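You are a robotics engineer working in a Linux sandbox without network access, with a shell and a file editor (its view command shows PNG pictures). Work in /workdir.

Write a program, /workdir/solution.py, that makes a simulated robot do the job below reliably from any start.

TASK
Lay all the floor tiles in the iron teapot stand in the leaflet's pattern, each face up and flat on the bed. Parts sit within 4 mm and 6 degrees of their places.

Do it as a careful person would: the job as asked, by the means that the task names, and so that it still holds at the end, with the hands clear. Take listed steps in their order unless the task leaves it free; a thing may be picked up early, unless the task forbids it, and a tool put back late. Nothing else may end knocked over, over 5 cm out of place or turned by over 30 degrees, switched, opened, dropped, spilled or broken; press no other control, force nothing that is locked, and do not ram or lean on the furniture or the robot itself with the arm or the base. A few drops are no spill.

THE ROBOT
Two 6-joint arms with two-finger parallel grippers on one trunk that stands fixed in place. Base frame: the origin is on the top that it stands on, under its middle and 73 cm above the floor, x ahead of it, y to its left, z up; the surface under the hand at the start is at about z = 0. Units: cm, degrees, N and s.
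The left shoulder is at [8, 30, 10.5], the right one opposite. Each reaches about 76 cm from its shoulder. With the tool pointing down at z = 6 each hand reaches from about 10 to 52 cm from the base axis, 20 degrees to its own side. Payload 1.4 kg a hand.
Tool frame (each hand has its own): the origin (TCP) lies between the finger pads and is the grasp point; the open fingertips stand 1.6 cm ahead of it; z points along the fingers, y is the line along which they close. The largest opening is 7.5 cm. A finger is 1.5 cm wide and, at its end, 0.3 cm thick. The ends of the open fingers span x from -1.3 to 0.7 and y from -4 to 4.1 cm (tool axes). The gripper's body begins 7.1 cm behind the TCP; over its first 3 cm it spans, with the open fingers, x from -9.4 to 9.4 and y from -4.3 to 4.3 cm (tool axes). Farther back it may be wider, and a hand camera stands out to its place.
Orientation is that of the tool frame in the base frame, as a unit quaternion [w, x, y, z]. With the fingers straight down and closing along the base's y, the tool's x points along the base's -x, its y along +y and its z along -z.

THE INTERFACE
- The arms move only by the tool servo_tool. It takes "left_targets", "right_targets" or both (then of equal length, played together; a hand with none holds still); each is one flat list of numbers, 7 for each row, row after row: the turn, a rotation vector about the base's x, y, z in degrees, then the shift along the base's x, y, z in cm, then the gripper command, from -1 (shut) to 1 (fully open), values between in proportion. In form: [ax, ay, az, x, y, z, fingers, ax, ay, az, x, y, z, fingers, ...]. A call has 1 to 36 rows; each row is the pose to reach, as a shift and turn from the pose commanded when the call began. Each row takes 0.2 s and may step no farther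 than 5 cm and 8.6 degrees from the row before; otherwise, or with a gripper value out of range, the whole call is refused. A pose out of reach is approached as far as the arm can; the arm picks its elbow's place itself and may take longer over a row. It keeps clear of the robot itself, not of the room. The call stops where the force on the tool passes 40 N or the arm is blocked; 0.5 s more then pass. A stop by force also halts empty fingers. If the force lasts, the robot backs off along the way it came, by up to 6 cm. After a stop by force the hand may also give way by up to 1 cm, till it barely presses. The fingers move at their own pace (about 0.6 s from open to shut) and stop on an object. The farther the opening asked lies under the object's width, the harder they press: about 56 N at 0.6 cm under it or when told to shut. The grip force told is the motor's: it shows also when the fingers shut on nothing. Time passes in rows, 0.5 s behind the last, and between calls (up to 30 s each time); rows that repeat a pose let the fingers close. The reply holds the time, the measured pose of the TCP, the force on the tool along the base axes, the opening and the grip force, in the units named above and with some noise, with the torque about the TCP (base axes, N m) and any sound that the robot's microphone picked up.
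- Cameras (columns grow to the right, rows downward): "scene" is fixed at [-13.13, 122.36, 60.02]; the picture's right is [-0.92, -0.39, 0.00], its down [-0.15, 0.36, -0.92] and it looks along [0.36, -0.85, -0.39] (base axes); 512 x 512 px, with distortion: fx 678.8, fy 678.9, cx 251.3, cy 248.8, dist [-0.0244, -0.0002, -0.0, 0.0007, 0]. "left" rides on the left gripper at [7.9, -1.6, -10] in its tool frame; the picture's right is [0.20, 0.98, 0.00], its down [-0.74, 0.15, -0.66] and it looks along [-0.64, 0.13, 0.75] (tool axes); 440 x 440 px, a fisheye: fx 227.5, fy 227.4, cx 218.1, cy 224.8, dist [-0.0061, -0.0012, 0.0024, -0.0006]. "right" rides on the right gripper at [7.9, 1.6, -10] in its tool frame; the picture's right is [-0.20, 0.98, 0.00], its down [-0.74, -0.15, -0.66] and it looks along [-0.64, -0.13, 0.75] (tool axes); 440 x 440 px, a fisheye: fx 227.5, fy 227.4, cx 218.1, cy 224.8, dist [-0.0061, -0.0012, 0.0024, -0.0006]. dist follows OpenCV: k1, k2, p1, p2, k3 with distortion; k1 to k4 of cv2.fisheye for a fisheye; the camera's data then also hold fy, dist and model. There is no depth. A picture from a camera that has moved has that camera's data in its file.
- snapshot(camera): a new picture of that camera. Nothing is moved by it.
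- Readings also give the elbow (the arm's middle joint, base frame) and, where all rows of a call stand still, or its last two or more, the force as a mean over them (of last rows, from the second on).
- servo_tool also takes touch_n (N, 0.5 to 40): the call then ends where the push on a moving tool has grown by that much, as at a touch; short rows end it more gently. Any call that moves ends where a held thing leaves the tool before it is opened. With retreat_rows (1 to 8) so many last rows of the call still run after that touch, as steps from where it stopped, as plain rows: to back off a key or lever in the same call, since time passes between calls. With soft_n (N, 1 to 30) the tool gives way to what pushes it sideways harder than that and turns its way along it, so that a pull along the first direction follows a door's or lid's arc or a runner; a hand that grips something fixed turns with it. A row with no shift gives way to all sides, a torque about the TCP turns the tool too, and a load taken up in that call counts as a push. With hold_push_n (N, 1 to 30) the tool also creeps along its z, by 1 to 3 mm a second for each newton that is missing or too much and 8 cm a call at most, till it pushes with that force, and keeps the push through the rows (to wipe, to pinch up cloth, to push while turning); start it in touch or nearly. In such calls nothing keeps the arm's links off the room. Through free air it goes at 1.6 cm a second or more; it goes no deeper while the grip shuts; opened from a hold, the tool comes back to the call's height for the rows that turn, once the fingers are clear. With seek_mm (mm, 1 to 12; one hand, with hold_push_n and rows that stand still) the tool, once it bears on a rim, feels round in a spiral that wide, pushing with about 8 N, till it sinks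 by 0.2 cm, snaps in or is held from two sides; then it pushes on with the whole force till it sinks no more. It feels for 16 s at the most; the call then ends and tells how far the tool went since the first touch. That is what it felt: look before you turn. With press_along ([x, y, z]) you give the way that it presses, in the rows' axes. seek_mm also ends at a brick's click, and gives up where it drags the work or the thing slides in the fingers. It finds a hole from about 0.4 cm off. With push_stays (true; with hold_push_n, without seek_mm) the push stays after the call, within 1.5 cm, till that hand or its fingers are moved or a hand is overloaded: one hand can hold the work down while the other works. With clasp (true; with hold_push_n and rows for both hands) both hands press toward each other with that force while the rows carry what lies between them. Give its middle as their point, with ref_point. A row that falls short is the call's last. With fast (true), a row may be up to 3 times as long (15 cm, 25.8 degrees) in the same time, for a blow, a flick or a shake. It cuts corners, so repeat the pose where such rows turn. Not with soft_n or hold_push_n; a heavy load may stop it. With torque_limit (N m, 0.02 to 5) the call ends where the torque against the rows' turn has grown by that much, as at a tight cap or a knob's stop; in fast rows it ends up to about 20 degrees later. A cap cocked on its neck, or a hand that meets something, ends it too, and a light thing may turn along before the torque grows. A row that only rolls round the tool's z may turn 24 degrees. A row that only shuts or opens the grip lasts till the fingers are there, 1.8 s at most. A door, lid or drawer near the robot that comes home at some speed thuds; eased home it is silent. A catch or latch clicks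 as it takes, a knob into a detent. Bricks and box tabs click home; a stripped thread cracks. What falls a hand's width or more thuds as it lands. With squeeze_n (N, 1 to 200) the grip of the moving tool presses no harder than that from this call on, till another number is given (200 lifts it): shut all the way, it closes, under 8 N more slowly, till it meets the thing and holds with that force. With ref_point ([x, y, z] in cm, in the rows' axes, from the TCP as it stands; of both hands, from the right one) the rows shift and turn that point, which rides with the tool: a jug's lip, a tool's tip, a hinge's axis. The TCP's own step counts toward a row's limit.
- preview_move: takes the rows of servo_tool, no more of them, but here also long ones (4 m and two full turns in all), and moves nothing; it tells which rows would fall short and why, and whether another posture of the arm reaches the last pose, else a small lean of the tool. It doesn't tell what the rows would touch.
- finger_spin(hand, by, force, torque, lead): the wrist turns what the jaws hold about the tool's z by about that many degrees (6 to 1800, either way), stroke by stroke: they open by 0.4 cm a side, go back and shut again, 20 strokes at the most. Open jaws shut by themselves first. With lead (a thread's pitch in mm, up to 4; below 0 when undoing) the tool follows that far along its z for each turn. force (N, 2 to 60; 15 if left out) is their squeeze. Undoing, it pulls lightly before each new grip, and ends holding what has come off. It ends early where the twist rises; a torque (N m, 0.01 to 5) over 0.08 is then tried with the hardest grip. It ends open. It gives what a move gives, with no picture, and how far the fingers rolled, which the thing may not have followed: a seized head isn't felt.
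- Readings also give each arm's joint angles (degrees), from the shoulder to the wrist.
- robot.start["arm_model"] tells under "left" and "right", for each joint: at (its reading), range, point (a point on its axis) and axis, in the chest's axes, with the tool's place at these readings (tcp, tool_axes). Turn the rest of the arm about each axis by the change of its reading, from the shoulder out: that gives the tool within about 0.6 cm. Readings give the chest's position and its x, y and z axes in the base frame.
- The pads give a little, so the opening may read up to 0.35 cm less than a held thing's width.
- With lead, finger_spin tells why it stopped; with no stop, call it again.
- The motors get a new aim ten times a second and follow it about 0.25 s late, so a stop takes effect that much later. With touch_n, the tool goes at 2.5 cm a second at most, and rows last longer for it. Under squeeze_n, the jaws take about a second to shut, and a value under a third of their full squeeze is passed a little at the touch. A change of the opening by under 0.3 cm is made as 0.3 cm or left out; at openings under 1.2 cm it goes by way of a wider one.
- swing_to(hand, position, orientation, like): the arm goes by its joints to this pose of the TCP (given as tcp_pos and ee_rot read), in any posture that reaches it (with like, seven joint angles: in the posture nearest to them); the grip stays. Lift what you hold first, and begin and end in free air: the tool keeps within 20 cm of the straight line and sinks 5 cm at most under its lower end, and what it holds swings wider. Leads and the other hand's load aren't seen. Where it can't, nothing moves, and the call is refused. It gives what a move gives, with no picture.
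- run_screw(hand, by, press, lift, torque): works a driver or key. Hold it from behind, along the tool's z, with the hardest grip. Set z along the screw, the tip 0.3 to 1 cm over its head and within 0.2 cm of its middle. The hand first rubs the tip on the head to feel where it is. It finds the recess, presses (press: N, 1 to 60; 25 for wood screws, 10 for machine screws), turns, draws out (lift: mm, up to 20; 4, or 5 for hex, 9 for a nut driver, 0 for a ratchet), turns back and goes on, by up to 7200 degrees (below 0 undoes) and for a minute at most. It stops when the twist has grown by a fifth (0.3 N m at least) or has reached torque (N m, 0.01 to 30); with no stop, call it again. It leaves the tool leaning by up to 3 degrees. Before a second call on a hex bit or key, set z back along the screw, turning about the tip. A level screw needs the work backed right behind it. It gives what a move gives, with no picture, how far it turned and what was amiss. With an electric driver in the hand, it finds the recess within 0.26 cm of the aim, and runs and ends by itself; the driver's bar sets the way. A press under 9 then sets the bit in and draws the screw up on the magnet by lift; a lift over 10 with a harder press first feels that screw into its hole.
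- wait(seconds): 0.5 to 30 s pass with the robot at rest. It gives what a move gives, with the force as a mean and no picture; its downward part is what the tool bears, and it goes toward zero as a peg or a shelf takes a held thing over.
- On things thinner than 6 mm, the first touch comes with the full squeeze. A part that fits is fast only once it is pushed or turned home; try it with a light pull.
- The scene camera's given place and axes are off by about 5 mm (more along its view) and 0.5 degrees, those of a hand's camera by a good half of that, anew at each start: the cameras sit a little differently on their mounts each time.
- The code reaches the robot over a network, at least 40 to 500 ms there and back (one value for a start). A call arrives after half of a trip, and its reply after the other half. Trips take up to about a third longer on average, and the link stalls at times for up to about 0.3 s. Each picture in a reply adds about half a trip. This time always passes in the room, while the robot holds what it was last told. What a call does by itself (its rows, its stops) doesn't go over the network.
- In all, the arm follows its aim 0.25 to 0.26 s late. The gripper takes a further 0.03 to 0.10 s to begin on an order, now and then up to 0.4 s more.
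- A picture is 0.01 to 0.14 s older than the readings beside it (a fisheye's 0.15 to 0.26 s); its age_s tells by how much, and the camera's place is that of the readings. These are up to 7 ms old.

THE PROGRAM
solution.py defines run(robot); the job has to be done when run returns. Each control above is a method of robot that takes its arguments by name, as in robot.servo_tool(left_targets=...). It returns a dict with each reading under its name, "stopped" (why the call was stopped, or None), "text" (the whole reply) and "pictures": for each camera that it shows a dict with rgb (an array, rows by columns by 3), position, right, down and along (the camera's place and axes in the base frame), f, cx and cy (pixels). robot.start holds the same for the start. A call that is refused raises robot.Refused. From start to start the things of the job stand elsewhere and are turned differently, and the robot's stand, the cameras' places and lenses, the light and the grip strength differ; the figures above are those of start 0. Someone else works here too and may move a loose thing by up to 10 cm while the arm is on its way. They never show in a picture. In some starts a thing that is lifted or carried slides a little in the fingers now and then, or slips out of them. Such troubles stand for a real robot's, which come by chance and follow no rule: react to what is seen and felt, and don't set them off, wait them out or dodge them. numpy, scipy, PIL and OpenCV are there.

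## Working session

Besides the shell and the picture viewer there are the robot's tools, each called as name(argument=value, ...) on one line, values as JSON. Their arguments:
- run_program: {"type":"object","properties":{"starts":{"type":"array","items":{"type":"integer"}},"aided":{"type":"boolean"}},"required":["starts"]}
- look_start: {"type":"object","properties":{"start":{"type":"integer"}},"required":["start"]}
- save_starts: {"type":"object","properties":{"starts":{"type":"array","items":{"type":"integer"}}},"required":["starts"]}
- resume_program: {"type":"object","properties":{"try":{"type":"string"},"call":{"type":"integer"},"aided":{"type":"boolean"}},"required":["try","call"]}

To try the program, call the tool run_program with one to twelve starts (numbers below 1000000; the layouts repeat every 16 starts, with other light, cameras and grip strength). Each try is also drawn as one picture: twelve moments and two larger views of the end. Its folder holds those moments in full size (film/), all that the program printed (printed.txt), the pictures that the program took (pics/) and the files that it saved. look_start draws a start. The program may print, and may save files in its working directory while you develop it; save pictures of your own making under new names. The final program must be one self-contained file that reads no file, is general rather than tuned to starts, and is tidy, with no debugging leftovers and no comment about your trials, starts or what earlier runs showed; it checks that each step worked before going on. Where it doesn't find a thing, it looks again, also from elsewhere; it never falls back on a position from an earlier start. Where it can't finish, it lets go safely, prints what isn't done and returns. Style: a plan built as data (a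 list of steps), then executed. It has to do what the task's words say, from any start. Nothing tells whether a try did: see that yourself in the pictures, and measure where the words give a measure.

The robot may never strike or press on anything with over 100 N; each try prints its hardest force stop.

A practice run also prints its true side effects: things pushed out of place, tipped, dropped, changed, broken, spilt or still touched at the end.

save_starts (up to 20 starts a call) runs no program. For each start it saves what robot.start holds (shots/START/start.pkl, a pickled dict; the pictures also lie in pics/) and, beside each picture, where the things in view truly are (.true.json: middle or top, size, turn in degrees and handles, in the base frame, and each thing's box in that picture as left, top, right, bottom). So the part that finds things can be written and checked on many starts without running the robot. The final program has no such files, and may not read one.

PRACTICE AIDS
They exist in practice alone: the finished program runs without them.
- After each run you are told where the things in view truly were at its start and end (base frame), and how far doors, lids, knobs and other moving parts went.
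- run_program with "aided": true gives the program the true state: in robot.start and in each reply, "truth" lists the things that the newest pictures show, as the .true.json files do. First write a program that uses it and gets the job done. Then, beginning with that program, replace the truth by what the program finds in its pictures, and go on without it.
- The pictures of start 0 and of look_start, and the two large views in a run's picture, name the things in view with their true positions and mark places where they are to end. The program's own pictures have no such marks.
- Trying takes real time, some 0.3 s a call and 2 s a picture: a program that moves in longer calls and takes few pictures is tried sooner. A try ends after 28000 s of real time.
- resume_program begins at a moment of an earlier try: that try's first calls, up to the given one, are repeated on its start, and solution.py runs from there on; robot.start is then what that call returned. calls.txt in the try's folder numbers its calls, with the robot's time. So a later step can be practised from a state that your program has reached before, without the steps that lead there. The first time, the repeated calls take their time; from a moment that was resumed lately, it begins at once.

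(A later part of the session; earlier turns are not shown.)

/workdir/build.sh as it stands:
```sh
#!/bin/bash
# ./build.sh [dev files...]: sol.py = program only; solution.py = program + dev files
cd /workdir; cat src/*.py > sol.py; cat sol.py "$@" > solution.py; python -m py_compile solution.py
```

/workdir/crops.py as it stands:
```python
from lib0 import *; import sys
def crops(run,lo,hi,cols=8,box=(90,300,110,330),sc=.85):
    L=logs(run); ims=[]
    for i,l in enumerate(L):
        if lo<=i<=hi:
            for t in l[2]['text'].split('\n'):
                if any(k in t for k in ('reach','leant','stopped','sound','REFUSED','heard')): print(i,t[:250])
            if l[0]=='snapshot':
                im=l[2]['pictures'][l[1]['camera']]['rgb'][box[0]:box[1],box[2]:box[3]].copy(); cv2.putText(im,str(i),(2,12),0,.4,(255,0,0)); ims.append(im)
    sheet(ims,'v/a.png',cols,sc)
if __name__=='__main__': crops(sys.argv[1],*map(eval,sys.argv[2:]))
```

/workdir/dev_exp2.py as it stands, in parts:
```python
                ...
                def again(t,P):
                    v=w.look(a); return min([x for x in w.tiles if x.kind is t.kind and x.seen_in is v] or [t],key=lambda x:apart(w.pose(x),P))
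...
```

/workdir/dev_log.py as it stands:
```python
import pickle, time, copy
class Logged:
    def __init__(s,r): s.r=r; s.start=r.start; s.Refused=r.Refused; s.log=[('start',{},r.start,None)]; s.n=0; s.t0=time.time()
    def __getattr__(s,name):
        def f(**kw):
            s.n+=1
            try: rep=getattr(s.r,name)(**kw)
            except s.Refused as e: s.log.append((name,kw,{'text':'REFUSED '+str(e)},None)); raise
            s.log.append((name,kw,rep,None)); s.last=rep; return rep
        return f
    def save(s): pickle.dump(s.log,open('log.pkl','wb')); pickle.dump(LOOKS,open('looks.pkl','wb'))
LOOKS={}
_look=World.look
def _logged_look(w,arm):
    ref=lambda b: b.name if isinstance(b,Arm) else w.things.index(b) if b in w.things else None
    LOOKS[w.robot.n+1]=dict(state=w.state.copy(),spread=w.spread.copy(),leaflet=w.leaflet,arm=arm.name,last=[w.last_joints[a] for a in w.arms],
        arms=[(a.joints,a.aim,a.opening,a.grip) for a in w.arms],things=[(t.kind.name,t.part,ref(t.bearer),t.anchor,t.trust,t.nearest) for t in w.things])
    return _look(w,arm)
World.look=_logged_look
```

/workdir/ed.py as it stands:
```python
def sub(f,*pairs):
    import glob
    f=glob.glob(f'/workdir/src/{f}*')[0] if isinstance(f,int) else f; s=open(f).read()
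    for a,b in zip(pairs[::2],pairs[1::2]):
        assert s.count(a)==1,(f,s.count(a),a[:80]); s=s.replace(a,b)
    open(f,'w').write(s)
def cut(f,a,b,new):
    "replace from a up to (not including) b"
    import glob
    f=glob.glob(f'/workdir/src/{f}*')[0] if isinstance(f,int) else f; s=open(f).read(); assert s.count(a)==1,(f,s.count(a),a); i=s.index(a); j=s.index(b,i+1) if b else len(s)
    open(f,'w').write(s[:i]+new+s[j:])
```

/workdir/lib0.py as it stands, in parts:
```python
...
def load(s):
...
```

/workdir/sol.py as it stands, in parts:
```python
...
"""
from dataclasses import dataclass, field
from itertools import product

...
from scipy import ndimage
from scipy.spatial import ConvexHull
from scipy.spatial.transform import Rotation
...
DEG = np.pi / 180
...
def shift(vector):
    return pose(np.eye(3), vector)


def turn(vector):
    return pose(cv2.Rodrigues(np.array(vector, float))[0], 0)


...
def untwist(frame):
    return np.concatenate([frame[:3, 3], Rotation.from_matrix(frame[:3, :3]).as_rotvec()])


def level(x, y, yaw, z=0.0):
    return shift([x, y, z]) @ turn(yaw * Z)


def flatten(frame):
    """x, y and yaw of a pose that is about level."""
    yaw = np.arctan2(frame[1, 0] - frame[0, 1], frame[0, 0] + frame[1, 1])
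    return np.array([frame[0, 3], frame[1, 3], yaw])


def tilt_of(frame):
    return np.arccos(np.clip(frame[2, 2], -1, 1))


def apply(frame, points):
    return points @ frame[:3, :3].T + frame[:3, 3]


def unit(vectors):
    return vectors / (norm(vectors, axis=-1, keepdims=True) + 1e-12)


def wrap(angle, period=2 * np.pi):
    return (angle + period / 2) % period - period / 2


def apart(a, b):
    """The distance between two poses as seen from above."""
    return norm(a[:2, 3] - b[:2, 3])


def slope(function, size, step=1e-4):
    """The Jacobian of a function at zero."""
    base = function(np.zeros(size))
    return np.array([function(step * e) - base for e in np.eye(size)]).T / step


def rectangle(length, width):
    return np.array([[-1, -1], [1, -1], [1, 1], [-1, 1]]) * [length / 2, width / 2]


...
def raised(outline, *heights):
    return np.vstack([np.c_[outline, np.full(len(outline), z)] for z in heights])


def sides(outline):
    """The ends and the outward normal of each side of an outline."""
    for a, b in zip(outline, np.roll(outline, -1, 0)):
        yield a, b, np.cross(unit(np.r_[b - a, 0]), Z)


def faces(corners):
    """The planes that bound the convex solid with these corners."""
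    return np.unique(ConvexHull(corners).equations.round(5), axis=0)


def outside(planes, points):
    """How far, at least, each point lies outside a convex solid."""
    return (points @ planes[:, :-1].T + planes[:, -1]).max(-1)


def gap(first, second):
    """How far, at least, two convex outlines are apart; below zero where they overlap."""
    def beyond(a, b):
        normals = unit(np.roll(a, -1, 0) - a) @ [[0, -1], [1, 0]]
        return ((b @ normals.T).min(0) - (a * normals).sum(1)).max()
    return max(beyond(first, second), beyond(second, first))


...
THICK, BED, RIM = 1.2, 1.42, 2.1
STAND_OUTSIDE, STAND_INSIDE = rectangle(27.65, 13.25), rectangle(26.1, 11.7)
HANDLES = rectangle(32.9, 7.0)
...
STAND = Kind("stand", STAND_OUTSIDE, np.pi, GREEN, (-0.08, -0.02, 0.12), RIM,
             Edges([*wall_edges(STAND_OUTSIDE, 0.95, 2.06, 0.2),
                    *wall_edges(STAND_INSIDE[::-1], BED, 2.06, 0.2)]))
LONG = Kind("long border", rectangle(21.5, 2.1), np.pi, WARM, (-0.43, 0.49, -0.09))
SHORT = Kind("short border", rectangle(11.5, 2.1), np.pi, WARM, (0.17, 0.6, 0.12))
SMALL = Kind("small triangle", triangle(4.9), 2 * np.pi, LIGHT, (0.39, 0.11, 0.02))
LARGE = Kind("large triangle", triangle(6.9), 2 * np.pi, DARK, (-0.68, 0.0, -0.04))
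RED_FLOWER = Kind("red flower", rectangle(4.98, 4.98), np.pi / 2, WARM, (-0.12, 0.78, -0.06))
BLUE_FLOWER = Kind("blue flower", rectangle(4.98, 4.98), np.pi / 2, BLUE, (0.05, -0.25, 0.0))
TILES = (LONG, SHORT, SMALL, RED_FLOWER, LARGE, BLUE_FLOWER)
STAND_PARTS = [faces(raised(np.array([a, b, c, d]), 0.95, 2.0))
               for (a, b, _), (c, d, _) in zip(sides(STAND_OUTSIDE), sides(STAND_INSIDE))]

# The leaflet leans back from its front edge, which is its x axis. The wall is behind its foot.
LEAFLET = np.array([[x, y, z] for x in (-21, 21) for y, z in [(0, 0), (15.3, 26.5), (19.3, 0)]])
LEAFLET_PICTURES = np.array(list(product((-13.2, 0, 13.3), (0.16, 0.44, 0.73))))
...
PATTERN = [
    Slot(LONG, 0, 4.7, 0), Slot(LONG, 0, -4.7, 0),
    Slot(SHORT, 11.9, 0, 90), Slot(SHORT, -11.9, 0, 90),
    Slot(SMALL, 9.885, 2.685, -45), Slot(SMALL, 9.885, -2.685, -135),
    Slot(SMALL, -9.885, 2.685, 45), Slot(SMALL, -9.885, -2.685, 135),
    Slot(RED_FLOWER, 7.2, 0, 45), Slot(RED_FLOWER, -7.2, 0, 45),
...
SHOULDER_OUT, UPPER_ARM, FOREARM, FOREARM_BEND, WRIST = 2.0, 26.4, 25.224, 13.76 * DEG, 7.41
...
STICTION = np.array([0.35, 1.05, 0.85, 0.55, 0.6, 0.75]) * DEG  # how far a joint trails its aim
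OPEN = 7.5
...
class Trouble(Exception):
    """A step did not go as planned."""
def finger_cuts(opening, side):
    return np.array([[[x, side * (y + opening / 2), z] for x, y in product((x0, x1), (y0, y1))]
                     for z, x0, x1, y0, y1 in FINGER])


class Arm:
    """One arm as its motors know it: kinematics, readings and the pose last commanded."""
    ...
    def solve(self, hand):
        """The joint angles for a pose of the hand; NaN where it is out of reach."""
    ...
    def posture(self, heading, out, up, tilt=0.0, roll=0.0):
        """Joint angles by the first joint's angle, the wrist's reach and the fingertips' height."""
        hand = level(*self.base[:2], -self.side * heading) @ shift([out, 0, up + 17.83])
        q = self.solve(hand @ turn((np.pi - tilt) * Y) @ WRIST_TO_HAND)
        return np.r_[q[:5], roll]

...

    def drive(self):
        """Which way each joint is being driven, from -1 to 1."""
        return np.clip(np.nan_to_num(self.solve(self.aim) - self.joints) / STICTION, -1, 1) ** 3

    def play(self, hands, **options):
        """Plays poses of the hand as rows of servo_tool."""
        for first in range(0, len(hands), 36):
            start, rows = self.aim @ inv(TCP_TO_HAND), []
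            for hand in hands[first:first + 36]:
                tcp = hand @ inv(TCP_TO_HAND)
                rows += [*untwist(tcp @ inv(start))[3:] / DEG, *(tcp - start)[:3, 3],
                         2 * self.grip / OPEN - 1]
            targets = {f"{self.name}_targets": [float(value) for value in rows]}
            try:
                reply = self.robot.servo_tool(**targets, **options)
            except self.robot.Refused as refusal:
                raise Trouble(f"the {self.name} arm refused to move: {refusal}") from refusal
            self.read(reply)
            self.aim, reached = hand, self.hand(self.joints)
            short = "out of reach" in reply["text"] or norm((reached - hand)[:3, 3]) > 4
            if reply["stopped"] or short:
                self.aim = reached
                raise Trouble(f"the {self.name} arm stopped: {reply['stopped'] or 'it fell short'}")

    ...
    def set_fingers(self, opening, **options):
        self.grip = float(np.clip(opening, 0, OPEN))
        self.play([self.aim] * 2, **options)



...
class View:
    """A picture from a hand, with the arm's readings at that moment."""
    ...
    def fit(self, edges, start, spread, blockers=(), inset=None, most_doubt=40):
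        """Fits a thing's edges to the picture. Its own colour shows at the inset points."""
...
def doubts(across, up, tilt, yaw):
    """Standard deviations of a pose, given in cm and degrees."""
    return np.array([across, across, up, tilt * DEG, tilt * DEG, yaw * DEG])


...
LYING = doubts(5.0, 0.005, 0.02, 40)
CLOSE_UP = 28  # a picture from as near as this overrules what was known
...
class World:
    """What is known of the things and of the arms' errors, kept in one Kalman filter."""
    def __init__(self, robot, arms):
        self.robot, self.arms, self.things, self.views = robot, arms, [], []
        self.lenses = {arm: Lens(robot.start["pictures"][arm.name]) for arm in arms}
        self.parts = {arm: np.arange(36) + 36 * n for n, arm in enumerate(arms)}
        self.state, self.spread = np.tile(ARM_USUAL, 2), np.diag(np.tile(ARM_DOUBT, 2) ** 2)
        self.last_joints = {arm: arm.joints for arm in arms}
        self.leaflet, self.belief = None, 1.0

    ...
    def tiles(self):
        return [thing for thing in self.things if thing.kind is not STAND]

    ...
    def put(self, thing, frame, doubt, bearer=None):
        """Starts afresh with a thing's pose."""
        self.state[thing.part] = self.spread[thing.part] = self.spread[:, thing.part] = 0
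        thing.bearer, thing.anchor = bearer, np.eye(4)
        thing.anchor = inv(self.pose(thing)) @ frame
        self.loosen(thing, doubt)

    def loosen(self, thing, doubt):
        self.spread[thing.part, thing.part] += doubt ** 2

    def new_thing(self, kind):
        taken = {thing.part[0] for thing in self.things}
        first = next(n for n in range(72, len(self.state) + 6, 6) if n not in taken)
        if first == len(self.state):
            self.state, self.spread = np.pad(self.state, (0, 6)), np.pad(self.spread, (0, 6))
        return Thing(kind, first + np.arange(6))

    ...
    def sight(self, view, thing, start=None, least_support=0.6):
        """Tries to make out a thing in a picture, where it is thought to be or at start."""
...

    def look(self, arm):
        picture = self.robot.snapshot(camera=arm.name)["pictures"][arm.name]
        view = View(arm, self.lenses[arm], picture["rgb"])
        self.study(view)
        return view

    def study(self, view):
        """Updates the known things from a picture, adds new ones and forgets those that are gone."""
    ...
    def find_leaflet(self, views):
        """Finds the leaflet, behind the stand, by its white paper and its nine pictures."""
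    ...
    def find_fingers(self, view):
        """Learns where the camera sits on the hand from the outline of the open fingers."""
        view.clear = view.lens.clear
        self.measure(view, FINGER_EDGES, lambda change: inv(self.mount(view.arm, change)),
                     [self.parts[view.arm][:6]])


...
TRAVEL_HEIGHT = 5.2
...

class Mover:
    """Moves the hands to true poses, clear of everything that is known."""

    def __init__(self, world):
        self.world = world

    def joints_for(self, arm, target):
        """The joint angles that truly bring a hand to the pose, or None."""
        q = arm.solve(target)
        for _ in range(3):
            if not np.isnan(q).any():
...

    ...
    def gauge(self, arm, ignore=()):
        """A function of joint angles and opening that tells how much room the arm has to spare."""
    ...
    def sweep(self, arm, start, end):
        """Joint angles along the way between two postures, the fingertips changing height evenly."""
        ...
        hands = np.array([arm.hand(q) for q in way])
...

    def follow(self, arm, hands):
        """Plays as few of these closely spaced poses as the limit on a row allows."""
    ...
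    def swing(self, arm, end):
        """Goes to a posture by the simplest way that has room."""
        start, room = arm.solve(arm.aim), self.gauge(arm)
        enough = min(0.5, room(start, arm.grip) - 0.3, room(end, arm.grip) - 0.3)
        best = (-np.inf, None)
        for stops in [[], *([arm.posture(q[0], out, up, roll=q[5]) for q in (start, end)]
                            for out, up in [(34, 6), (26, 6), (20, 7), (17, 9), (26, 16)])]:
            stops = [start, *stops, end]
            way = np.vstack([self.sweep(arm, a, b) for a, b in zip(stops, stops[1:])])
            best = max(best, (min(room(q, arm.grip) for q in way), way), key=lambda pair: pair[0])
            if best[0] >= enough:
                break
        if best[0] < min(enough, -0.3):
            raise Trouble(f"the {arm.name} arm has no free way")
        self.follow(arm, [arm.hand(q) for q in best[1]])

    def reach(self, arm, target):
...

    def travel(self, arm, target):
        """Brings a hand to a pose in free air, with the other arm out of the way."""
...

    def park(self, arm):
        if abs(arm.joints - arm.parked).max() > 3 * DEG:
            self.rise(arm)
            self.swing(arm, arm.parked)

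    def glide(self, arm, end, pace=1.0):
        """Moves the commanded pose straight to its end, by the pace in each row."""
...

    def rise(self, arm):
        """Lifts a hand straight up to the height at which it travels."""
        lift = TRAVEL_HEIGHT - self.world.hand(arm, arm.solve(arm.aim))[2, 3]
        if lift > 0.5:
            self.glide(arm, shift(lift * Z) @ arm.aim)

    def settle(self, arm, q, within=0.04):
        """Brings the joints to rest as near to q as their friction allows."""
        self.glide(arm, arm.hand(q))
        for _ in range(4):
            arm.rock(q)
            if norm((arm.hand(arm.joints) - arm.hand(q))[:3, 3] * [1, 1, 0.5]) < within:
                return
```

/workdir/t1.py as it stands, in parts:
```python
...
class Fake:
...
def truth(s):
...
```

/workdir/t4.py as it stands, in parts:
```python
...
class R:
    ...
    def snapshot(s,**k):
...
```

```bash
cd /workdir && cat > src/70_choices.py <<'E'

# ------------------------------------------------------------------------------------ choosing

BITE = 0.32  # how far the visible fingertips reach down a tile's side
TIP = 0.25  # the pads end this far beyond the visible fingertips
UPRIGHT, SLANTED = (0, 12, -12), (0, 12, -12, 25, -25, 35, -35, 43)  # the hand's tilt, in degrees


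@dataclass(frozen=True)
class Grip:
    """A way to pinch a tile: across its width, or from a triangle's tip to its long side."""
    arm: Arm
    degrees: int
    tilt: int

    def pose(self):
        """The hand in the tile's frame."""
        depth = BITE if self.tilt in UPRIGHT else 1.3 * BITE
        return level(0, 0, self.degrees * DEG, THICK - depth) @ turn(-self.tilt * DEG * Y)

    def same_as(self, other, kind):
        turned = wrap((self.degrees - other.degrees) * DEG, kind.period)
        return (self.arm, self.tilt) == (other.arm, other.tilt) and abs(turned) < DEG


@dataclass
class Carry:
    """A tile is taken with one grip and set down so that the hand has the other at the goal."""
    tile: Thing
    take: Grip
    leave: Grip
    goal: np.ndarray
    cost: float


@dataclass
class Push:
    """The shut fingers move from a pose along a stroke, and a tile before them."""
    tile: Thing
    arm: Arm
    start: np.ndarray
    stroke: np.ndarray


def width_of(kind):
    return np.ptp(kind.outline[:, 1])


def above(hand):
    return shift((TRAVEL_HEIGHT - hand[2, 3]) * Z) @ hand


class Chooser:
    """Works out which hand can do what."""

    def __init__(self, world, mover):
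        self.world, self.mover = world, mover
        self.table = np.zeros((1, 2))

    def note_table(self):
        """Wherever a thing has lain there is table, and in between too."""
        self.table = np.vstack([self.table, *(self.world.outline(thing)
                                              for thing in self.world.things if thing.trust > 2)])

    def is_free(self, outline, tile, margin):
        """Whether an outline lies on the table, with a margin to all but the tile."""
        world = self.world
        others = [world.outline(thing) for thing in world.things if thing is not tile]
        others += [apply(world.pose(world.stand), raised(HANDLES, 0))[:, :2], rectangle(11, 11)]
        others += [rectangle(20, 8) + arm.base[:2] for arm in world.arms]
        if world.leaflet is not None:
            others.append(apply(world.leaflet, LEAFLET[[0, 3, 5, 2]])[:, :2])
        return (outside(faces(self.table), outline).max() < 2
                and all(gap(outline, other) > margin for other in others))

    def reach_of(self, frame):
        return min(apart(frame, shift(arm.base)) for arm in self.world.arms)

    def slack(self, grip, kind, frame, room):
        """How much wider than the tile the fingers can open there; zero if they don't fit."""
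        q = self.mover.joints_for(grip.arm, frame @ grip.pose())
        return next((more for more in (1.6, 1.1, 0.7) if room(q, width_of(kind) + more + 0.3) > 0), 0)

    def grips(self, kind, frame, ignore, tilts=UPRIGHT):
        """The possible grips on a tile that lies at the frame, each with its cost."""
        found = {}
        for arm in self.world.arms:
            room = self.mover.gauge(arm, ignore)
            for degrees, tilt in product(range(0, 360, 90 if kind.period < 2 else 180), tilts):
                grip = Grip(arm, degrees, tilt)
                low, high = (self.mover.joints_for(arm, hand)
                             for hand in (frame @ grip.pose(), above(frame @ grip.pose())))
                slack = low is not None and self.slack(grip, kind, frame, room)
                if slack and room(high, OPEN) > 0:
                    strain = max(0, 50 - low[2] / DEG) / 10 + max(0, abs(low[5]) / DEG - 100) / 10
                    found[grip] = abs(tilt) / 8 + strain - slack + apart(frame, shift(arm.base)) / 30
        return found

    def grips_on(self, tile, tilts=UPRIGHT):
        return self.grips(tile.kind, self.world.pose(tile), [tile], tilts)

    def grips_in(self, slot):
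        stand = self.world.stand
        laid = [tile for tile in self.world.tiles if tile.bearer]
        return self.grips(slot.kind, self.world.pose(stand) @ slot.pose, [stand, *laid])

    @staticmethod
    def carries(tile, takes, leaves, goal):
        return [Carry(tile, take, leave, goal, takes[take] + leaves[leave])
                for take, leave in product(takes, leaves) if take.same_as(leave, tile.kind)]

    def into(self, slot, tiles):
        """The easiest way to carry one of the tiles straight into the slot, or None."""
        leaves = self.grips_in(slot)
        return cheapest([carry for tile in tiles
                         for carry in self.carries(tile, self.grips_on(tile), leaves, slot.pose)])

    def aside(self, tile, takes, wanted=None):
        """A way to a free spot from which the tile can be taken upright, by a wanted grip if given."""
        if not takes:
            return None
        kind, here = tile.kind, self.world.pose(tile)
        pairs = {(take.arm, grip.arm) for take in takes for grip in wanted or takes}
        low, high = self.table.min(0), self.table.max(0)

        def bother(spot):
            stretch = min(max(abs(norm(spot - arm.base[:2]) - 29) for arm in pair) for pair in pairs)
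            return max(stretch, 6) + 0.15 * norm(spot - here[:2, 3])
        spots = sorted(np.mgrid[low[0]:high[0]:2.5, low[1]:high[1]:2.5].reshape(2, -1).T, key=bother)
        for spot in spots[:300]:
            if not self.is_free(spot + rectangle(2, 2), tile, 2):
                continue
            found = []
            for yaw in np.arange(0, kind.period - DEG, 30 * DEG):
                goal = level(*spot, flatten(here)[2] + yaw)
                if self.is_free(apply(goal, raised(kind.outline, 0))[:, :2], tile, 2):
                    leaves = self.grips(kind, goal, [tile], {0} | {take.tilt for take in takes})
                    upright = {grip: cost for grip, cost in leaves.items() if grip.tilt in UPRIGHT}
                    onward = cheapest(self.carries(tile, upright, wanted or upright, None))
                    found += [replace(carry, cost=carry.cost + onward.cost)
                              for carry in self.carries(tile, takes, leaves, goal) if onward]
            if found:
                return cheapest(found)
        return None

    def push(self, tile):
        """A push that frees a tile for the fingers or brings it nearer, or None."""
        outline, here, options = self.world.outline(tile), self.world.pose(tile), []
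        for angle, length in product(np.arange(16) * np.pi / 8, (2.5, 5.0)):
            stroke = length * level(0, 0, angle)[:3, 0]
            if all(self.is_free(outline + part * stroke[:2], tile, margin)
                   for part, margin in [(0.3, -0.1), (0.6, -0.1), (1, 0.5)]):
                there = shift(stroke) @ here
                freed = bool(self.grips(tile.kind, there, [tile], SLANTED))
                options.append((self.reach_of(there) - 3 * freed, stroke))
        for _, stroke in sorted(options, key=lambda option: option[0]):
            behind = outline.mean(0) - np.arange(0, 13, 0.1)[:, None] * unit(stroke[:2])
            tip = behind[np.argmax(outside(faces(outline), behind) > 1.0)]
            for tilt, roll, arm in product((0, 20, 35, 45, 52, 58, 62, 66), (0, 85, -85), self.world.arms):
                start = (level(*tip, bearing(tip - arm.base[:2]), 0.9) @ turn(-tilt * DEG * Y)
                         @ turn(roll * DEG * Z))
                way = [self.mover.joints_for(arm, hand) for hand in
                       (start, shift(3 * Z) @ start, shift(stroke / 2) @ start, shift(stroke) @ start)]
                if all(q is not None for q in way):
                    room = self.mover.gauge(arm, [tile])
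                    if all(room(q, 0) > 0 for q in way):
                        return Push(tile, arm, start, stroke)
        return None

    def viewpoints(self, point, rolls=(0, 70, -70)):
        """Arms and postures from which a camera sees the point, the nearest first."""
        arms = sorted(self.world.arms, key=lambda arm: abs(norm(point - arm.base) - 30))
        rooms = {arm: self.mover.gauge(arm) for arm in arms}
        for (distance, tilt), arm, roll in product([(7, 0), (8, 20), (12, 35), (22, 45), (35, 55)], arms, rolls):
            hand = (level(*point[:2], bearing(point - arm.base), point[2]) @ turn(-tilt * DEG * Y)
                    @ turn(roll * DEG * Z) @ shift([3, 0, distance]))
            q = self.mover.joints_for(arm, hand)
            if rooms[arm](q, OPEN) > 0.5:
                yield arm, hand


def cheapest(carries):
    return min(carries, key=lambda carry: carry.cost, default=None)

E
cat > src/80_skills.py <<'E'

# ------------------------------------------------------------------------------------ the work

SQUEEZE = 15  # N
# Postures close to an arm's foot, to look from before anything is known:
# the first joint's angle, the fingertips' height, the hand's tilt and its roll.
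FIRST_LOOKS = [(-90, 14, 0, 0), (-35, 14, 0, 0), (20, 14, 0, 0), (75, 14, 0, 0), (60, 22, 35, 0),
               (20, 22, 35, 0), (-15, 22, 35, 0), (-50, 22, 35, 0), (-45, 12, 0, -100), (50, 12, 0, 100)]


class Worker:
    """The steps of the job. Each one checks its result and raises Trouble if that is wrong."""

    def __init__(self, robot):
        self.world = World(robot, [Arm(robot, "left", 1), Arm(robot, "right", -1)])
        self.mover = Mover(self.world)
        self.choose = Chooser(self.world, self.mover)

    def survey(self):
        """Looks all round from both arms, and learns their errors and where things are."""
        world, views = self.world, []

        def go(arm, q):
            self.mover.follow(arm, [arm.hand(on) for on in self.mover.sweep(arm, arm.commanded(), q)])
        for arm in world.arms:
            go(arm, arm.posture(arm.joints[0], 17, 14))
        for arm in world.arms:
            for heading, up, tilt, roll in FIRST_LOOKS:
                go(arm, arm.posture(heading * DEG, 17, up, tilt * DEG, roll * DEG))
                views.append(world.picture(arm))
            go(arm, arm.parked)
        world.learn(views)
        self.choose.note_table()

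    def look_at(self, point, **options):
        for arm, hand in self.choose.viewpoints(point, **options):
            arm.grip = OPEN
            self.mover.travel(arm, hand)
            return self.world.look(arm)
        return None

    def loose(self, kind=None):
        return [tile for tile in self.world.tiles if not tile.bearer and kind in (None, tile.kind)]

    def confirm(self, tile):
        """Looks at a tile from close by, and forgets it if it isn't there."""
        view = self.look_at(self.world.pose(tile)[:3, 3] + THICK * Z)
        if tile.seen_in is not view:
            self.world.forget(tile)

    def missing(self):
        have = Counter(tile.kind for tile in self.world.tiles)
        return Counter(slot.kind for slot in PATTERN) - have

    def count_tiles(self):
        """Makes sure of doubtful tiles, and looks round the stand for those not yet found."""
        stand = self.world.pose(self.world.stand)
        places = [apply(stand @ level(0, 0, n * np.pi / 4), out * X) for out in (22, 40) for n in range(8)]
        for place in places:
            for tile in self.loose():
                if tile.trust < 3 and tile in self.world.things:
                    self.confirm(tile)
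            if not self.missing():
                return self.choose.note_table()
            self.look_at(place)
        raise Trouble("not found: " + ", ".join(kind.name for kind in self.missing()))

    def gather(self):
        """Brings the tiles that lie beyond an upright grip's reach nearer, the nearest first."""
        world, choose = self.world, self.choose
        for _ in range(40):
            far = sorted((tile for tile in self.loose()
                          if choose.reach_of(world.pose(tile)) > 42 and not choose.grips_on(tile)),
                         key=lambda tile: choose.reach_of(world.pose(tile)))
            if not far:
                return
            if far[0].nearest > CLOSE_UP + 8:
                self.confirm(far[0])
                far[0].nearest = CLOSE_UP
            else:
                self.make_handy(far, PATTERN)
        raise Trouble("some tiles are still out of reach")

    def make_handy(self, tiles, slots):
        """Moves one of the tiles to where it is better placed for one of the slots."""
        for tile in tiles:
            takes = self.choose.grips_on(tile, SLANTED)
            wanted = {grip: cost for slot in slots if slot.kind is tile.kind
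                      for grip, cost in self.choose.grips_in(slot).items()}
            carry = self.choose.aside(tile, takes, wanted) or self.choose.aside(tile, takes)
            if carry:
                self.take(tile, carry.take)
                return self.set_aside(carry)
        for tile in tiles:
            push = self.choose.push(tile)
            if push:
                return self.push(push)
        raise Trouble(f"no hand can get at the {tiles[0].kind.name}")

    def arrive(self, arm, hand, tile):
        """Travels to a pose over a tile and makes sure that it still lies there."""
        self.mover.travel(arm, hand)
        if self.world.look(arm) is not tile.seen_in:
            self.world.forget(tile)
            raise Trouble(f"a {tile.kind.name} doesn't lie as it was last seen")

    def push(self, push):
        world, mover, arm, tile = self.world, self.mover, push.arm, push.tile
        planned, arm.grip = world.pose(tile), 0.0
        self.arrive(arm, shift(3 * Z) @ push.start, tile)
        before = world.pose(tile)
        start = shift((before - planned)[:3, 3]) @ push.start
        mover.settle(arm, mover.reach(arm, shift(1.6 * Z) @ start), 0.15)
        press = 0.2 + 1.4 * np.sin(tilt_of(start)) ** 4
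        mover.trail(arm, [mover.reach(arm, shift(z * Z) @ start) for z in np.linspace(1.2, -press, 6)])
        mover.trail(arm, [mover.reach(arm, shift(part * push.stroke - press * Z) @ start)
                          for part in np.linspace(0.02, 1, 20) ** 1.5])
        mover.lift_off(arm)
        world.forget(tile)
        self.look_at(before[:3, 3] + push.stroke + THICK * Z)
        if self.missing():
            raise Trouble(f"a pushed {tile.kind.name} isn't to be seen")

    def take(self, tile, grip):
        """Pinches a tile by its upper edge, measures how it sits in the fingers and lifts it."""
        world, mover, arm, width = self.world, self.mover, grip.arm, width_of(tile.kind)
        arm.grip = OPEN
        self.arrive(arm, above(world.pose(tile) @ grip.pose()), tile)
        slack = self.choose.slack(grip, tile.kind, world.pose(tile), mover.gauge(arm, [tile]))
        if not slack:
            raise Trouble(f"no room for the fingers at a {tile.kind.name}")
        arm.set_fingers(width + slack)
        mover.settle(arm, mover.reach(arm, world.pose(tile) @ grip.pose()), 0.07)
        arm.set_fingers(0, squeeze_n=SQUEEZE)
        world.loosen(tile, doubts(0.12, 0, 0, 1.5))
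        if abs(arm.opening - width) > 0.3 or world.look(arm) is not tile.seen_in:
            arm.set_fingers(width + slack)
            raise Trouble(f"the fingers missed a {tile.kind.name}")
        world.put(tile, world.pose(tile), doubts(0.02, 0.02, 0.3, 0.3), arm)
        mover.lift_off(arm)

    def check_hold(self, tile):
        """Looks at the tile in the fingers and at what is under it."""
        world, arm = self.world, tile.bearer
        view = world.look(arm)
        for slip in (0.15, 0.4):
            if tile.seen_in is not view and arm.opening > 1:
                world.loosen(tile, slip * np.array([1, 0.1, 1, 0.1, 0.5, 0.1]))
                world.sight(view, tile)
        if tile.seen_in is not view:
            raise Trouble(f"a {tile.kind.name} has slipped in the fingers")

    def hand_for(self, tile, goal):
        """The pose of the hand that puts the held tile at the goal."""
        return goal @ inv(self.world.pose(tile)) @ self.world.hand(tile.bearer)

    def lower(self, tile, goal, height, within):
        """Settles the held tile over its goal and lowers it straight till something bears it."""
        mover, arm = self.mover, tile.bearer
        for _ in range(3):
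            low = mover.reach(arm, self.hand_for(tile, goal()))
            descent = mover.descent(arm, low, height)
            mover.settle(arm, low - descent, within)
            self.check_hold(tile)
            wanted = mover.reach(arm, self.hand_for(tile, goal()))
            miss = untwist(inv(arm.hand(wanted - descent)) @ arm.hand(arm.joints))
            if norm(miss[:2]) < 1.3 * within and abs(miss[5]) * tile.kind.radius < 1.5 * within:
                break
        mover.sink(arm, descent)

    def let_go(self, tile, floor, bearer):
        world, arm = self.world, tile.bearer
        lying = level(*flatten(world.pose(tile)), floor)
        self.mover.ease(arm)
        world.put(tile, lying, doubts(0.15, 0.01, 0.05, 2), bearer)
        arm.set_fingers(arm.opening + 0.7)
        self.mover.lift_off(arm)
        arm.set_fingers(OPEN)
        return world.look(arm)

    def set_aside(self, carry):
        tile, arm = carry.tile, carry.take.arm
        goal = carry.goal @ carry.leave.pose() @ inv(carry.take.pose())
        self.mover.travel(arm, above(carry.goal @ carry.leave.pose()))
        self.check_hold(tile)
        self.lower(tile, lambda: goal, 1.0, 0.2)
        if self.let_go(tile, 0.0, None) is not tile.seen_in:
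            self.world.forget(tile)
            raise Trouble(f"a {tile.kind.name} doesn't lie where it was set down")

    def laid_in(self, slot):
        """The tile that lies in a slot, or None."""
        for tile in self.world.tiles:
            if tile.kind is slot.kind and tile.bearer is self.world.stand:
                error = inv(self.world.pose(tile.bearer) @ slot.pose) @ self.world.pose(tile)
                if norm(error[:2, 3]) < 0.35 and abs(wrap(flatten(error)[2], slot.kind.period)) < 5.5 * DEG:
                    return tile
        return None

    def lay(self, slot):
        world, kind = self.world, slot.kind
        for _ in range(8):
            if not self.loose(kind):
                raise Trouble(f"no loose {kind.name} is known")
            carry = self.choose.into(slot, self.loose(kind))
            if carry:
                break
            self.make_handy(self.loose(kind), [slot])
        else:
            raise Trouble(f"no grip brings a {kind.name} into its place")
        tile, arm, stand = carry.tile, carry.take.arm, world.stand
        self.take(tile, carry.take)
        self.mover.travel(arm, above(world.pose(stand) @ slot.pose @ carry.leave.pose()))
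        self.check_hold(tile)
        turned = carry.leave.pose() @ inv(carry.take.pose())
        edge = RIM if kind in (LONG, SHORT) else BED + THICK
        tips = apply(self.hand_for(tile, np.eye(4)), finger_cuts(0, 1)[0])[:, 2].min() - TIP
        rest = max(BED, edge - tips)

        def goal():
            return world.pose(stand) @ shift((rest - BED) * Z) @ self.choose.place_for(slot) @ turned
        self.lower(tile, goal, BED + THICK + 0.6 - rest, 0.04)
        self.check_hold(tile)
        if apply(world.pose(tile), raised(kind.outline, 0))[:, 2].max() > edge - 0.15:
            raise Trouble(f"the {slot} didn't go in")
        world.loosen(stand, doubts(0.03, 0, 0, 0.1))
        for other in world.tiles:
            if other.bearer is stand:
                world.loosen(other, doubts(0.06, 0, 0, 3 / other.kind.radius))
        if self.let_go(tile, BED, stand) is not tile.seen_in or self.laid_in(slot) is not tile:
            print(f"the {slot} doesn't lie right")

    def recover(self):
        """Lifts the hands, sets down what they hold and finds the tiles again."""
        world = self.world
        for arm in world.arms:
            self.mover.lift_off(arm)
            for tile in [tile for tile in world.tiles if tile.bearer is arm]:
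                if arm.opening < 1:
                    world.forget(tile)
                    arm.set_fingers(OPEN)
                    world.look(arm)
                else:
                    hand = self.hand_for(tile, np.eye(4))
                    grip = Grip(arm, round(flatten(hand)[2] / (90 * DEG)) % 4 * 90,
                                round(np.arcsin(hand[2, 0]) / DEG))
                    self.set_aside(self.choose.aside(tile, {grip: 0}))
        self.count_tiles()

    def clear_hands(self):
        for arm in self.world.arms:
            self.mover.park(arm)

E
cat > src/90_plan.py <<'E'

# ------------------------------------------------------------------------------------ the plan

@dataclass
class Step:
    what: str
    action: object
    arguments: tuple = ()
    tries: int = 6


PLAN = [
    Step("find the stand and the leaflet", Worker.survey, tries=2),
    Step("find all the tiles", Worker.count_tiles, tries=1),
    Step("fetch the far tiles", Worker.gather),
    *(Step(f"lay the {slot}", Worker.lay, (slot,)) for slot in PATTERN),
    Step("take the hands away", Worker.clear_hands),
]


def carry_out(worker, step):
    for attempt in range(step.tries):
        try:
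            if attempt:
                worker.recover()
            step.action(worker, *step.arguments)
            return True
        except Trouble as trouble:
            print(f"{step.what}: {trouble}")
    return False


def run(robot):
    worker = Worker(robot)
    for step in PLAN:
        if not carry_out(worker, step):
            print("Not done:", step.what)
            break
E
python - <<'E'
from ed import *
sub(10,'from dataclasses import dataclass, field\n','from collections import Counter\nfrom dataclasses import dataclass, replace\n',
'def apart(','''def bearing(vector):
    return np.arctan2(vector[1], vector[0])


def apart(''')
sub(30,'''            self.aim, reached = hand, self.hand(self.joints)
            short = "out of reach" in reply["text"] or norm((reached - hand)[:3, 3]) > 4
            if reply["stopped"] or short:
                self.aim = reached
''','''            self.aim = hand
            if reply["stopped"] or "out of reach" in reply["text"]:
                self.aim = self.hand(self.joints)
''','''    def drive(self):
        """Which way each joint is being driven, from -1 to 1."""
        return np.clip(np.nan_to_num(self.solve(self.aim) - self.joints) / STICTION, -1, 1) ** 3
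''','''    def commanded(self):
        q = self.solve(self.aim)
        return self.joints if np.isnan(q).any() else q

    def drive(self):
        """Which way each joint is being driven, from -1 to 1."""
        return np.clip((self.commanded() - self.joints) / STICTION, -1, 1) ** 3
''')
sub(50,'''    def look(self, arm):
        picture = self.robot.snapshot(camera=arm.name)["pictures"][arm.name]
        view = View(arm, self.lenses[arm], picture["rgb"])
        self.study(view)
        return view
''','''    def picture(self, arm):
        return View(arm, self.lenses[arm], self.robot.snapshot(camera=arm.name)["pictures"][arm.name]["rgb"])

    def look(self, arm):
        view = self.picture(arm)
        self.study(view)
        return view

    def learn(self, views):
        """Goes through the first pictures twice: warily while the arms' errors are unknown."""
        for view in views[1::3]:
            self.find_fingers(view)
        self.belief = 0.05
        for view in views:
            self.study(view)
        if not self.stand:
            raise Trouble("the stand isn't to be seen")
        self.find_leaflet(views)
        self.belief, self.things = 1.0, [self.stand]
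        for view in views:
            self.study(view)
''','''    def new_thing(''','''    def forget(self, thing):
        self.things = [other for other in self.things if other is not thing]

    def new_thing(''','self.robot, self.arms, self.things, self.views = robot, arms, [], []','self.robot, self.arms, self.things = robot, arms, []')
sub(60,'start, room = arm.solve(arm.aim),','start, room = arm.commanded(),','''            self.rise(arm)
''','''            self.lift_off(arm)
''')
cut(60,'    def rise(','    def settle(','''    def trail(self, arm, way):
        """Follows joint angles closely, by leading each moving joint by what it will trail."""
        lead = 0.8 * STICTION * np.clip((way[-1] - arm.joints) / (0.3 * DEG), -1, 1)
        arm.play([arm.hand(q + lead) for q in [*way, way[-1]]])

    def descent(self, arm, q, height):
        """The turn of shoulder and wrist alone that lowers a hand straight down to the posture q.

        The other joints then stay where their friction holds them.
        """
        both = np.eye(6)[[1, 3]]
        rates = slope(lambda two: arm.hand(q + two @ both)[:3, 3], 2)
        return np.linalg.lstsq(rates, -height * Z, rcond=None)[0] @ both

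    def by_shoulder(self, arm, down):
        """The turn of the shoulder that lowers a hand by so much."""
        return np.eye(6)[1] * down / (apart(arm.aim, shift(arm.base)) - SHOULDER_OUT)

    def sink(self, arm, descent):
        """Makes a descent from rest and presses lightly at its end."""
        start = arm.commanded() + 0.75 * STICTION * np.sign(descent)
        way = [start + descent * part for part in np.linspace(0, 1, 7)]
        arm.play([arm.hand(q) for q in way + [way[-1] + self.by_shoulder(arm, 0.3)] * 3])

    def ease(self, arm):
        """Takes the shoulder's push away."""
        q = arm.commanded()
        q[1] = arm.joints[1] - 0.3 * STICTION[1]
        arm.play([arm.hand(q)])

    def lift_off(self, arm):
        """Lifts a hand, at first by the shoulder alone, to the height at which it travels."""
        if self.world.hand(arm)[2, 3] < TRAVEL_HEIGHT - 1.2:
            start = arm.joints - STICTION * np.eye(6)[1]
            self.glide(arm, arm.hand(start))
            self.glide(arm, arm.hand(start - self.by_shoulder(arm, 1.2)), 0.4)
            q = self.joints_for(arm, above(self.world.hand(arm)))
            self.glide(arm, arm.hand(start - self.by_shoulder(arm, 4) if q is None else q))

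''')
sub(70,'''def above(hand):
    return shift((TRAVEL_HEIGHT - hand[2, 3]) * Z) @ hand


''','','''    def viewpoints(''','''    def place_for(self, slot):
        """Where in the stand to let a tile in: clear of its neighbours, leaving room for the rest."""
        world = self.world
        to_stand = inv(world.pose(world.stand))
        outline = apply(slot.pose, raised(slot.kind.outline, 0))[:, :2]
        others = [apply(to_stand @ world.pose(tile), raised(tile.kind.outline, 0))[:, :2]
                  for tile in world.tiles if tile.bearer is world.stand]
        others = [other for other in others + RIM_PARTS if gap(outline, other) < 0.6]
        outward = 0.03 * np.sign([slot.x, slot.y])

        def cost(offset):
            tight = [max(0.0, 0.1 - gap(outline + offset, other)) for other in others]
            return 10 * norm(tight) ** 2 + norm(offset - outward) ** 2
        best = minimize(cost, outward, method="Powell", options={"xtol": 0.01}).x
        return shift([*best.clip(-0.2, 0.2), 0]) @ slot.pose

    def viewpoints(''')
sub(60,'class Mover:','''def above(hand):
    return shift((TRAVEL_HEIGHT - hand[2, 3]) * Z) @ hand


class Mover:''')
cut(20,'STAND_PARTS =','\n# The leaflet','''RIM_PARTS = [np.array([a, b, d, c])
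             for (a, b, _), (c, d, _) in zip(sides(STAND_OUTSIDE), sides(STAND_INSIDE))]
STAND_PARTS = [faces(raised(part, 0.95, 2.0)) for part in RIM_PARTS]
''')
E
cat > dev_run.py <<'E'
np.set_printoptions(precision=2,suppress=True,linewidth=200)
def six(T): return untwist(T)/[1,1,1,DEG,DEG,DEG]
TRACE=[]
_print=print
def note(*a): TRACE.append(f'{ROBOT.n:4d} '+' '.join(str(x) for x in a))
def print(*a): note('!!',*a); _print(ROBOT.n,*a)
def _desc(w,t): return f'{t.kind.name} {flatten(w.pose(t))/[1,1,DEG]}'
def _err(w,t):
    S=inv(w.pose(w.stand))@w.pose(t); s=min([s for s in PATTERN if s.kind is t.kind],key=lambda s:apart(s.pose,S))
    return np.r_[(S-s.pose)[:3,3],tilt_of(S)/DEG,wrap(flatten(inv(s.pose)@S)[2],t.kind.period)/DEG]
def _hook(cls,name,before=None,after=None):
    f=getattr(cls,name)
    def g(s,*a,**k):
        if before: note(name,before(s,*a))
        r=f(s,*a,**k)
        if after: note('  '+name,after(s,r,*a))
        return r
    setattr(cls,name,g)
_hook(Worker,'take',lambda s,t,g:f'{_desc(s.world,t)} {g.arm.name} {g.degrees} {g.tilt}',lambda s,r,t,g:f'{six(g.pose()@inv(s.hand_for(t,np.eye(4))))} open {g.arm.opening}')
_hook(Worker,'push',lambda s,p:f'{_desc(s.world,p.tile)} {p.arm.name} tilt {tilt_of(p.start)/DEG:.0f} {p.stroke}')
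_hook(Worker,'set_aside',lambda s,c:flatten(c.goal)/[1,1,DEG])
_hook(Worker,'confirm',lambda s,t:_desc(s.world,t))
_hook(Worker,'check_hold',None,lambda s,r,t:f'{_err(s.world,t)} slip {s.world.state[t.part]/[1,1,1,DEG,DEG,DEG]}')
_hook(Worker,'let_go',None,lambda s,r,t,f,b:f'{t.seen_in is r} {_err(s.world,t) if b else ""}')
_hook(World,'learn',None,lambda s,r,v:f'{len(s.things)} leaflet {s.leaflet_score:.2f} '+'; '.join(_desc(s,t)+str(t.trust) for t in s.things))
_run=run
def run(robot):
    global ROBOT
    ROBOT=Logged(robot)
    try: _run(ROBOT)
    finally:
        _print('real',round(time.time()-ROBOT.t0),'cpu',round(time.process_time())); open('trace.txt','w').write('\n'.join(TRACE)+'\n'); ROBOT.save()
E
./build.sh dev_log.py dev_run.py; python -m pyflakes sol.py 2>&1 | head
cat > t5.py <<'E'
# offline planning check on true layouts
from t1 import *
import sol
def setup(s):
    r=Fake(load(s)[0]); k=Worker(r); w=k.world; nf=0; T=truth(s); seen=[]
    for a in w.arms: a.joints=a.parked; a.aim=a.hand(a.parked)
    for th in T:
        n=th['name']; F=level(*th['centre'][:2],th['yaw']*DEG)
        if any(apart(F,G)<1.5 for G in seen): continue
        seen.append(F)
        if 'leaflet' in n: w.leaflet=F@shift(-9.65*Y); continue
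        kind=STAND if 'stand' in n else LONG if 'long' in n else SHORT if 'short' in n else SMALL if 'small' in n else LARGE if 'large' in n else (RED_FLOWER if nf<2 else BLUE_FLOWER)
        nf+='flower' in n; t=w.new_thing(kind); w.put(t,F,LYING*.01); t.trust=5; t.nearest=10; w.things.append(t)
    if w.leaflet is None:
        S=w.pose(w.stand); w.leaflet=S@shift(19.5*Y)
    k.choose.note_table(); return k
if __name__=='__main__':
  for s in map(int,sys.argv[1:]):
    k=setup(s); w=k.world; out=[]; t0=time.time()
    k.take=lambda t,g: out.append(f'{t.kind.name[:3]}{k.choose.reach_of(w.pose(t)):.0f}{g.arm.name[0]}{g.tilt}')
    def aside(c): w.put(c.tile,c.goal,LYING*.01); out[-1]+='>'
    k.set_aside=aside
    def push(p): out.append(f'P:{p.tile.kind.name[:3]}{k.choose.reach_of(w.pose(p.tile)):.0f}t{tilt_of(p.start)/DEG:.0f}'); w.put(p.tile,shift(p.stroke)@w.pose(p.tile),LYING*.01)
    k.push=push
    try:
        k.gather(); out.append('|')
        for slot in PATTERN:
            for _ in range(6):
                c=k.choose.into(slot,k.loose(slot.kind))
                if c: break
                k.make_handy(k.loose(slot.kind),[slot])
            else: raise Trouble(str(slot))
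            out.append(c.take.arm.name[0]+(str(c.take.tilt) if c.take.tilt else '')); w.put(c.tile,w.pose(w.stand)@k.choose.place_for(slot),LYING*.01,w.stand)
    except Trouble as e: out.append('TROUBLE '+str(e))
    print(s,f'{time.time()-t0:.0f}s',*out[:60],flush=True)
E
sed -i 's/^from scipy.spatial import ConvexHull/from scipy.optimize import minimize\nfrom scipy.spatial import ConvexHull/' src/10_geometry.py; ./build.sh dev_log.py dev_run.py; python t5.py 0 17 2 3 4 5 6 7 & python t5.py 8 9 10 11 12 13 14 15; wait
```

```text
python3.13: No module named pyflakes
8 2s lar53r25> sho53r25> | r r r r r r r r r r r r r r r
0 3s | l l r l l r sma35l0> l sma41r0> l r l l r l r12 l
17 9s blu60l43> P:sho59t35 sho54l-25> P:sma66t45 P:sma61t35 sma58l-35> P:lar73t66 P:lar68t52 P:lar63t45 P:lar58t35 lar53l35> | l l l l l l l sma20r0> l l red20r0> l l l l12 l-12 l
2 4s lar53l25> sma54l-25> P:blu64t45 blu59l35> P:red72t66 P:red68t52 red63l43> TROUBLE no hand can get at the small triangle
3 8s sho55r35> lar58r35> P:sma62t35 sma57r35> P:sma65t45 P:sma60t35 P:sma55t20 P:sma50t20 P:lar70t58 P:lar65t45 P:lar60t35 lar55r35> | r r-12 r r r r r r-12 r TROUBLE no hand can get at the red flower
4 3s lar51r25> sho53r-25> P:lar68t52 lar63r43> | r r r r r r r r r r12 r r r r r
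5 5s red50r35> sho58r43> P:sma61t45 P:sma56t35 P:sma51t20 | r r r r r r r sma48r12> r r r r r r12 r12 r
6 3s lar47r25> sho53r25> | r r r l r r r l r l r r r-12 l12 blu33l0> r
7 7s sho56r-35> P:lar52t20 P:sma56t20 P:sma51t20 P:red64t45 red59r35> | r r r r r r r r r r r r lar32l12> r r12 rTraceback (most recent call last):
  File "/workdir/t5.py", line 31, in <module>
    k.make_handy(k.loose(slot.kind),[slot])
    ~~~~~~~~~~~~^^^^^^^^^^^^^^^^^^^^^^^^^^^
  File "/workdir/sol.py", line 1364, in make_handy
    raise Trouble(f"no hand can get at the {tiles[0].kind.name}")
                                            ~~~~~^^^
IndexError: list index out of range
```

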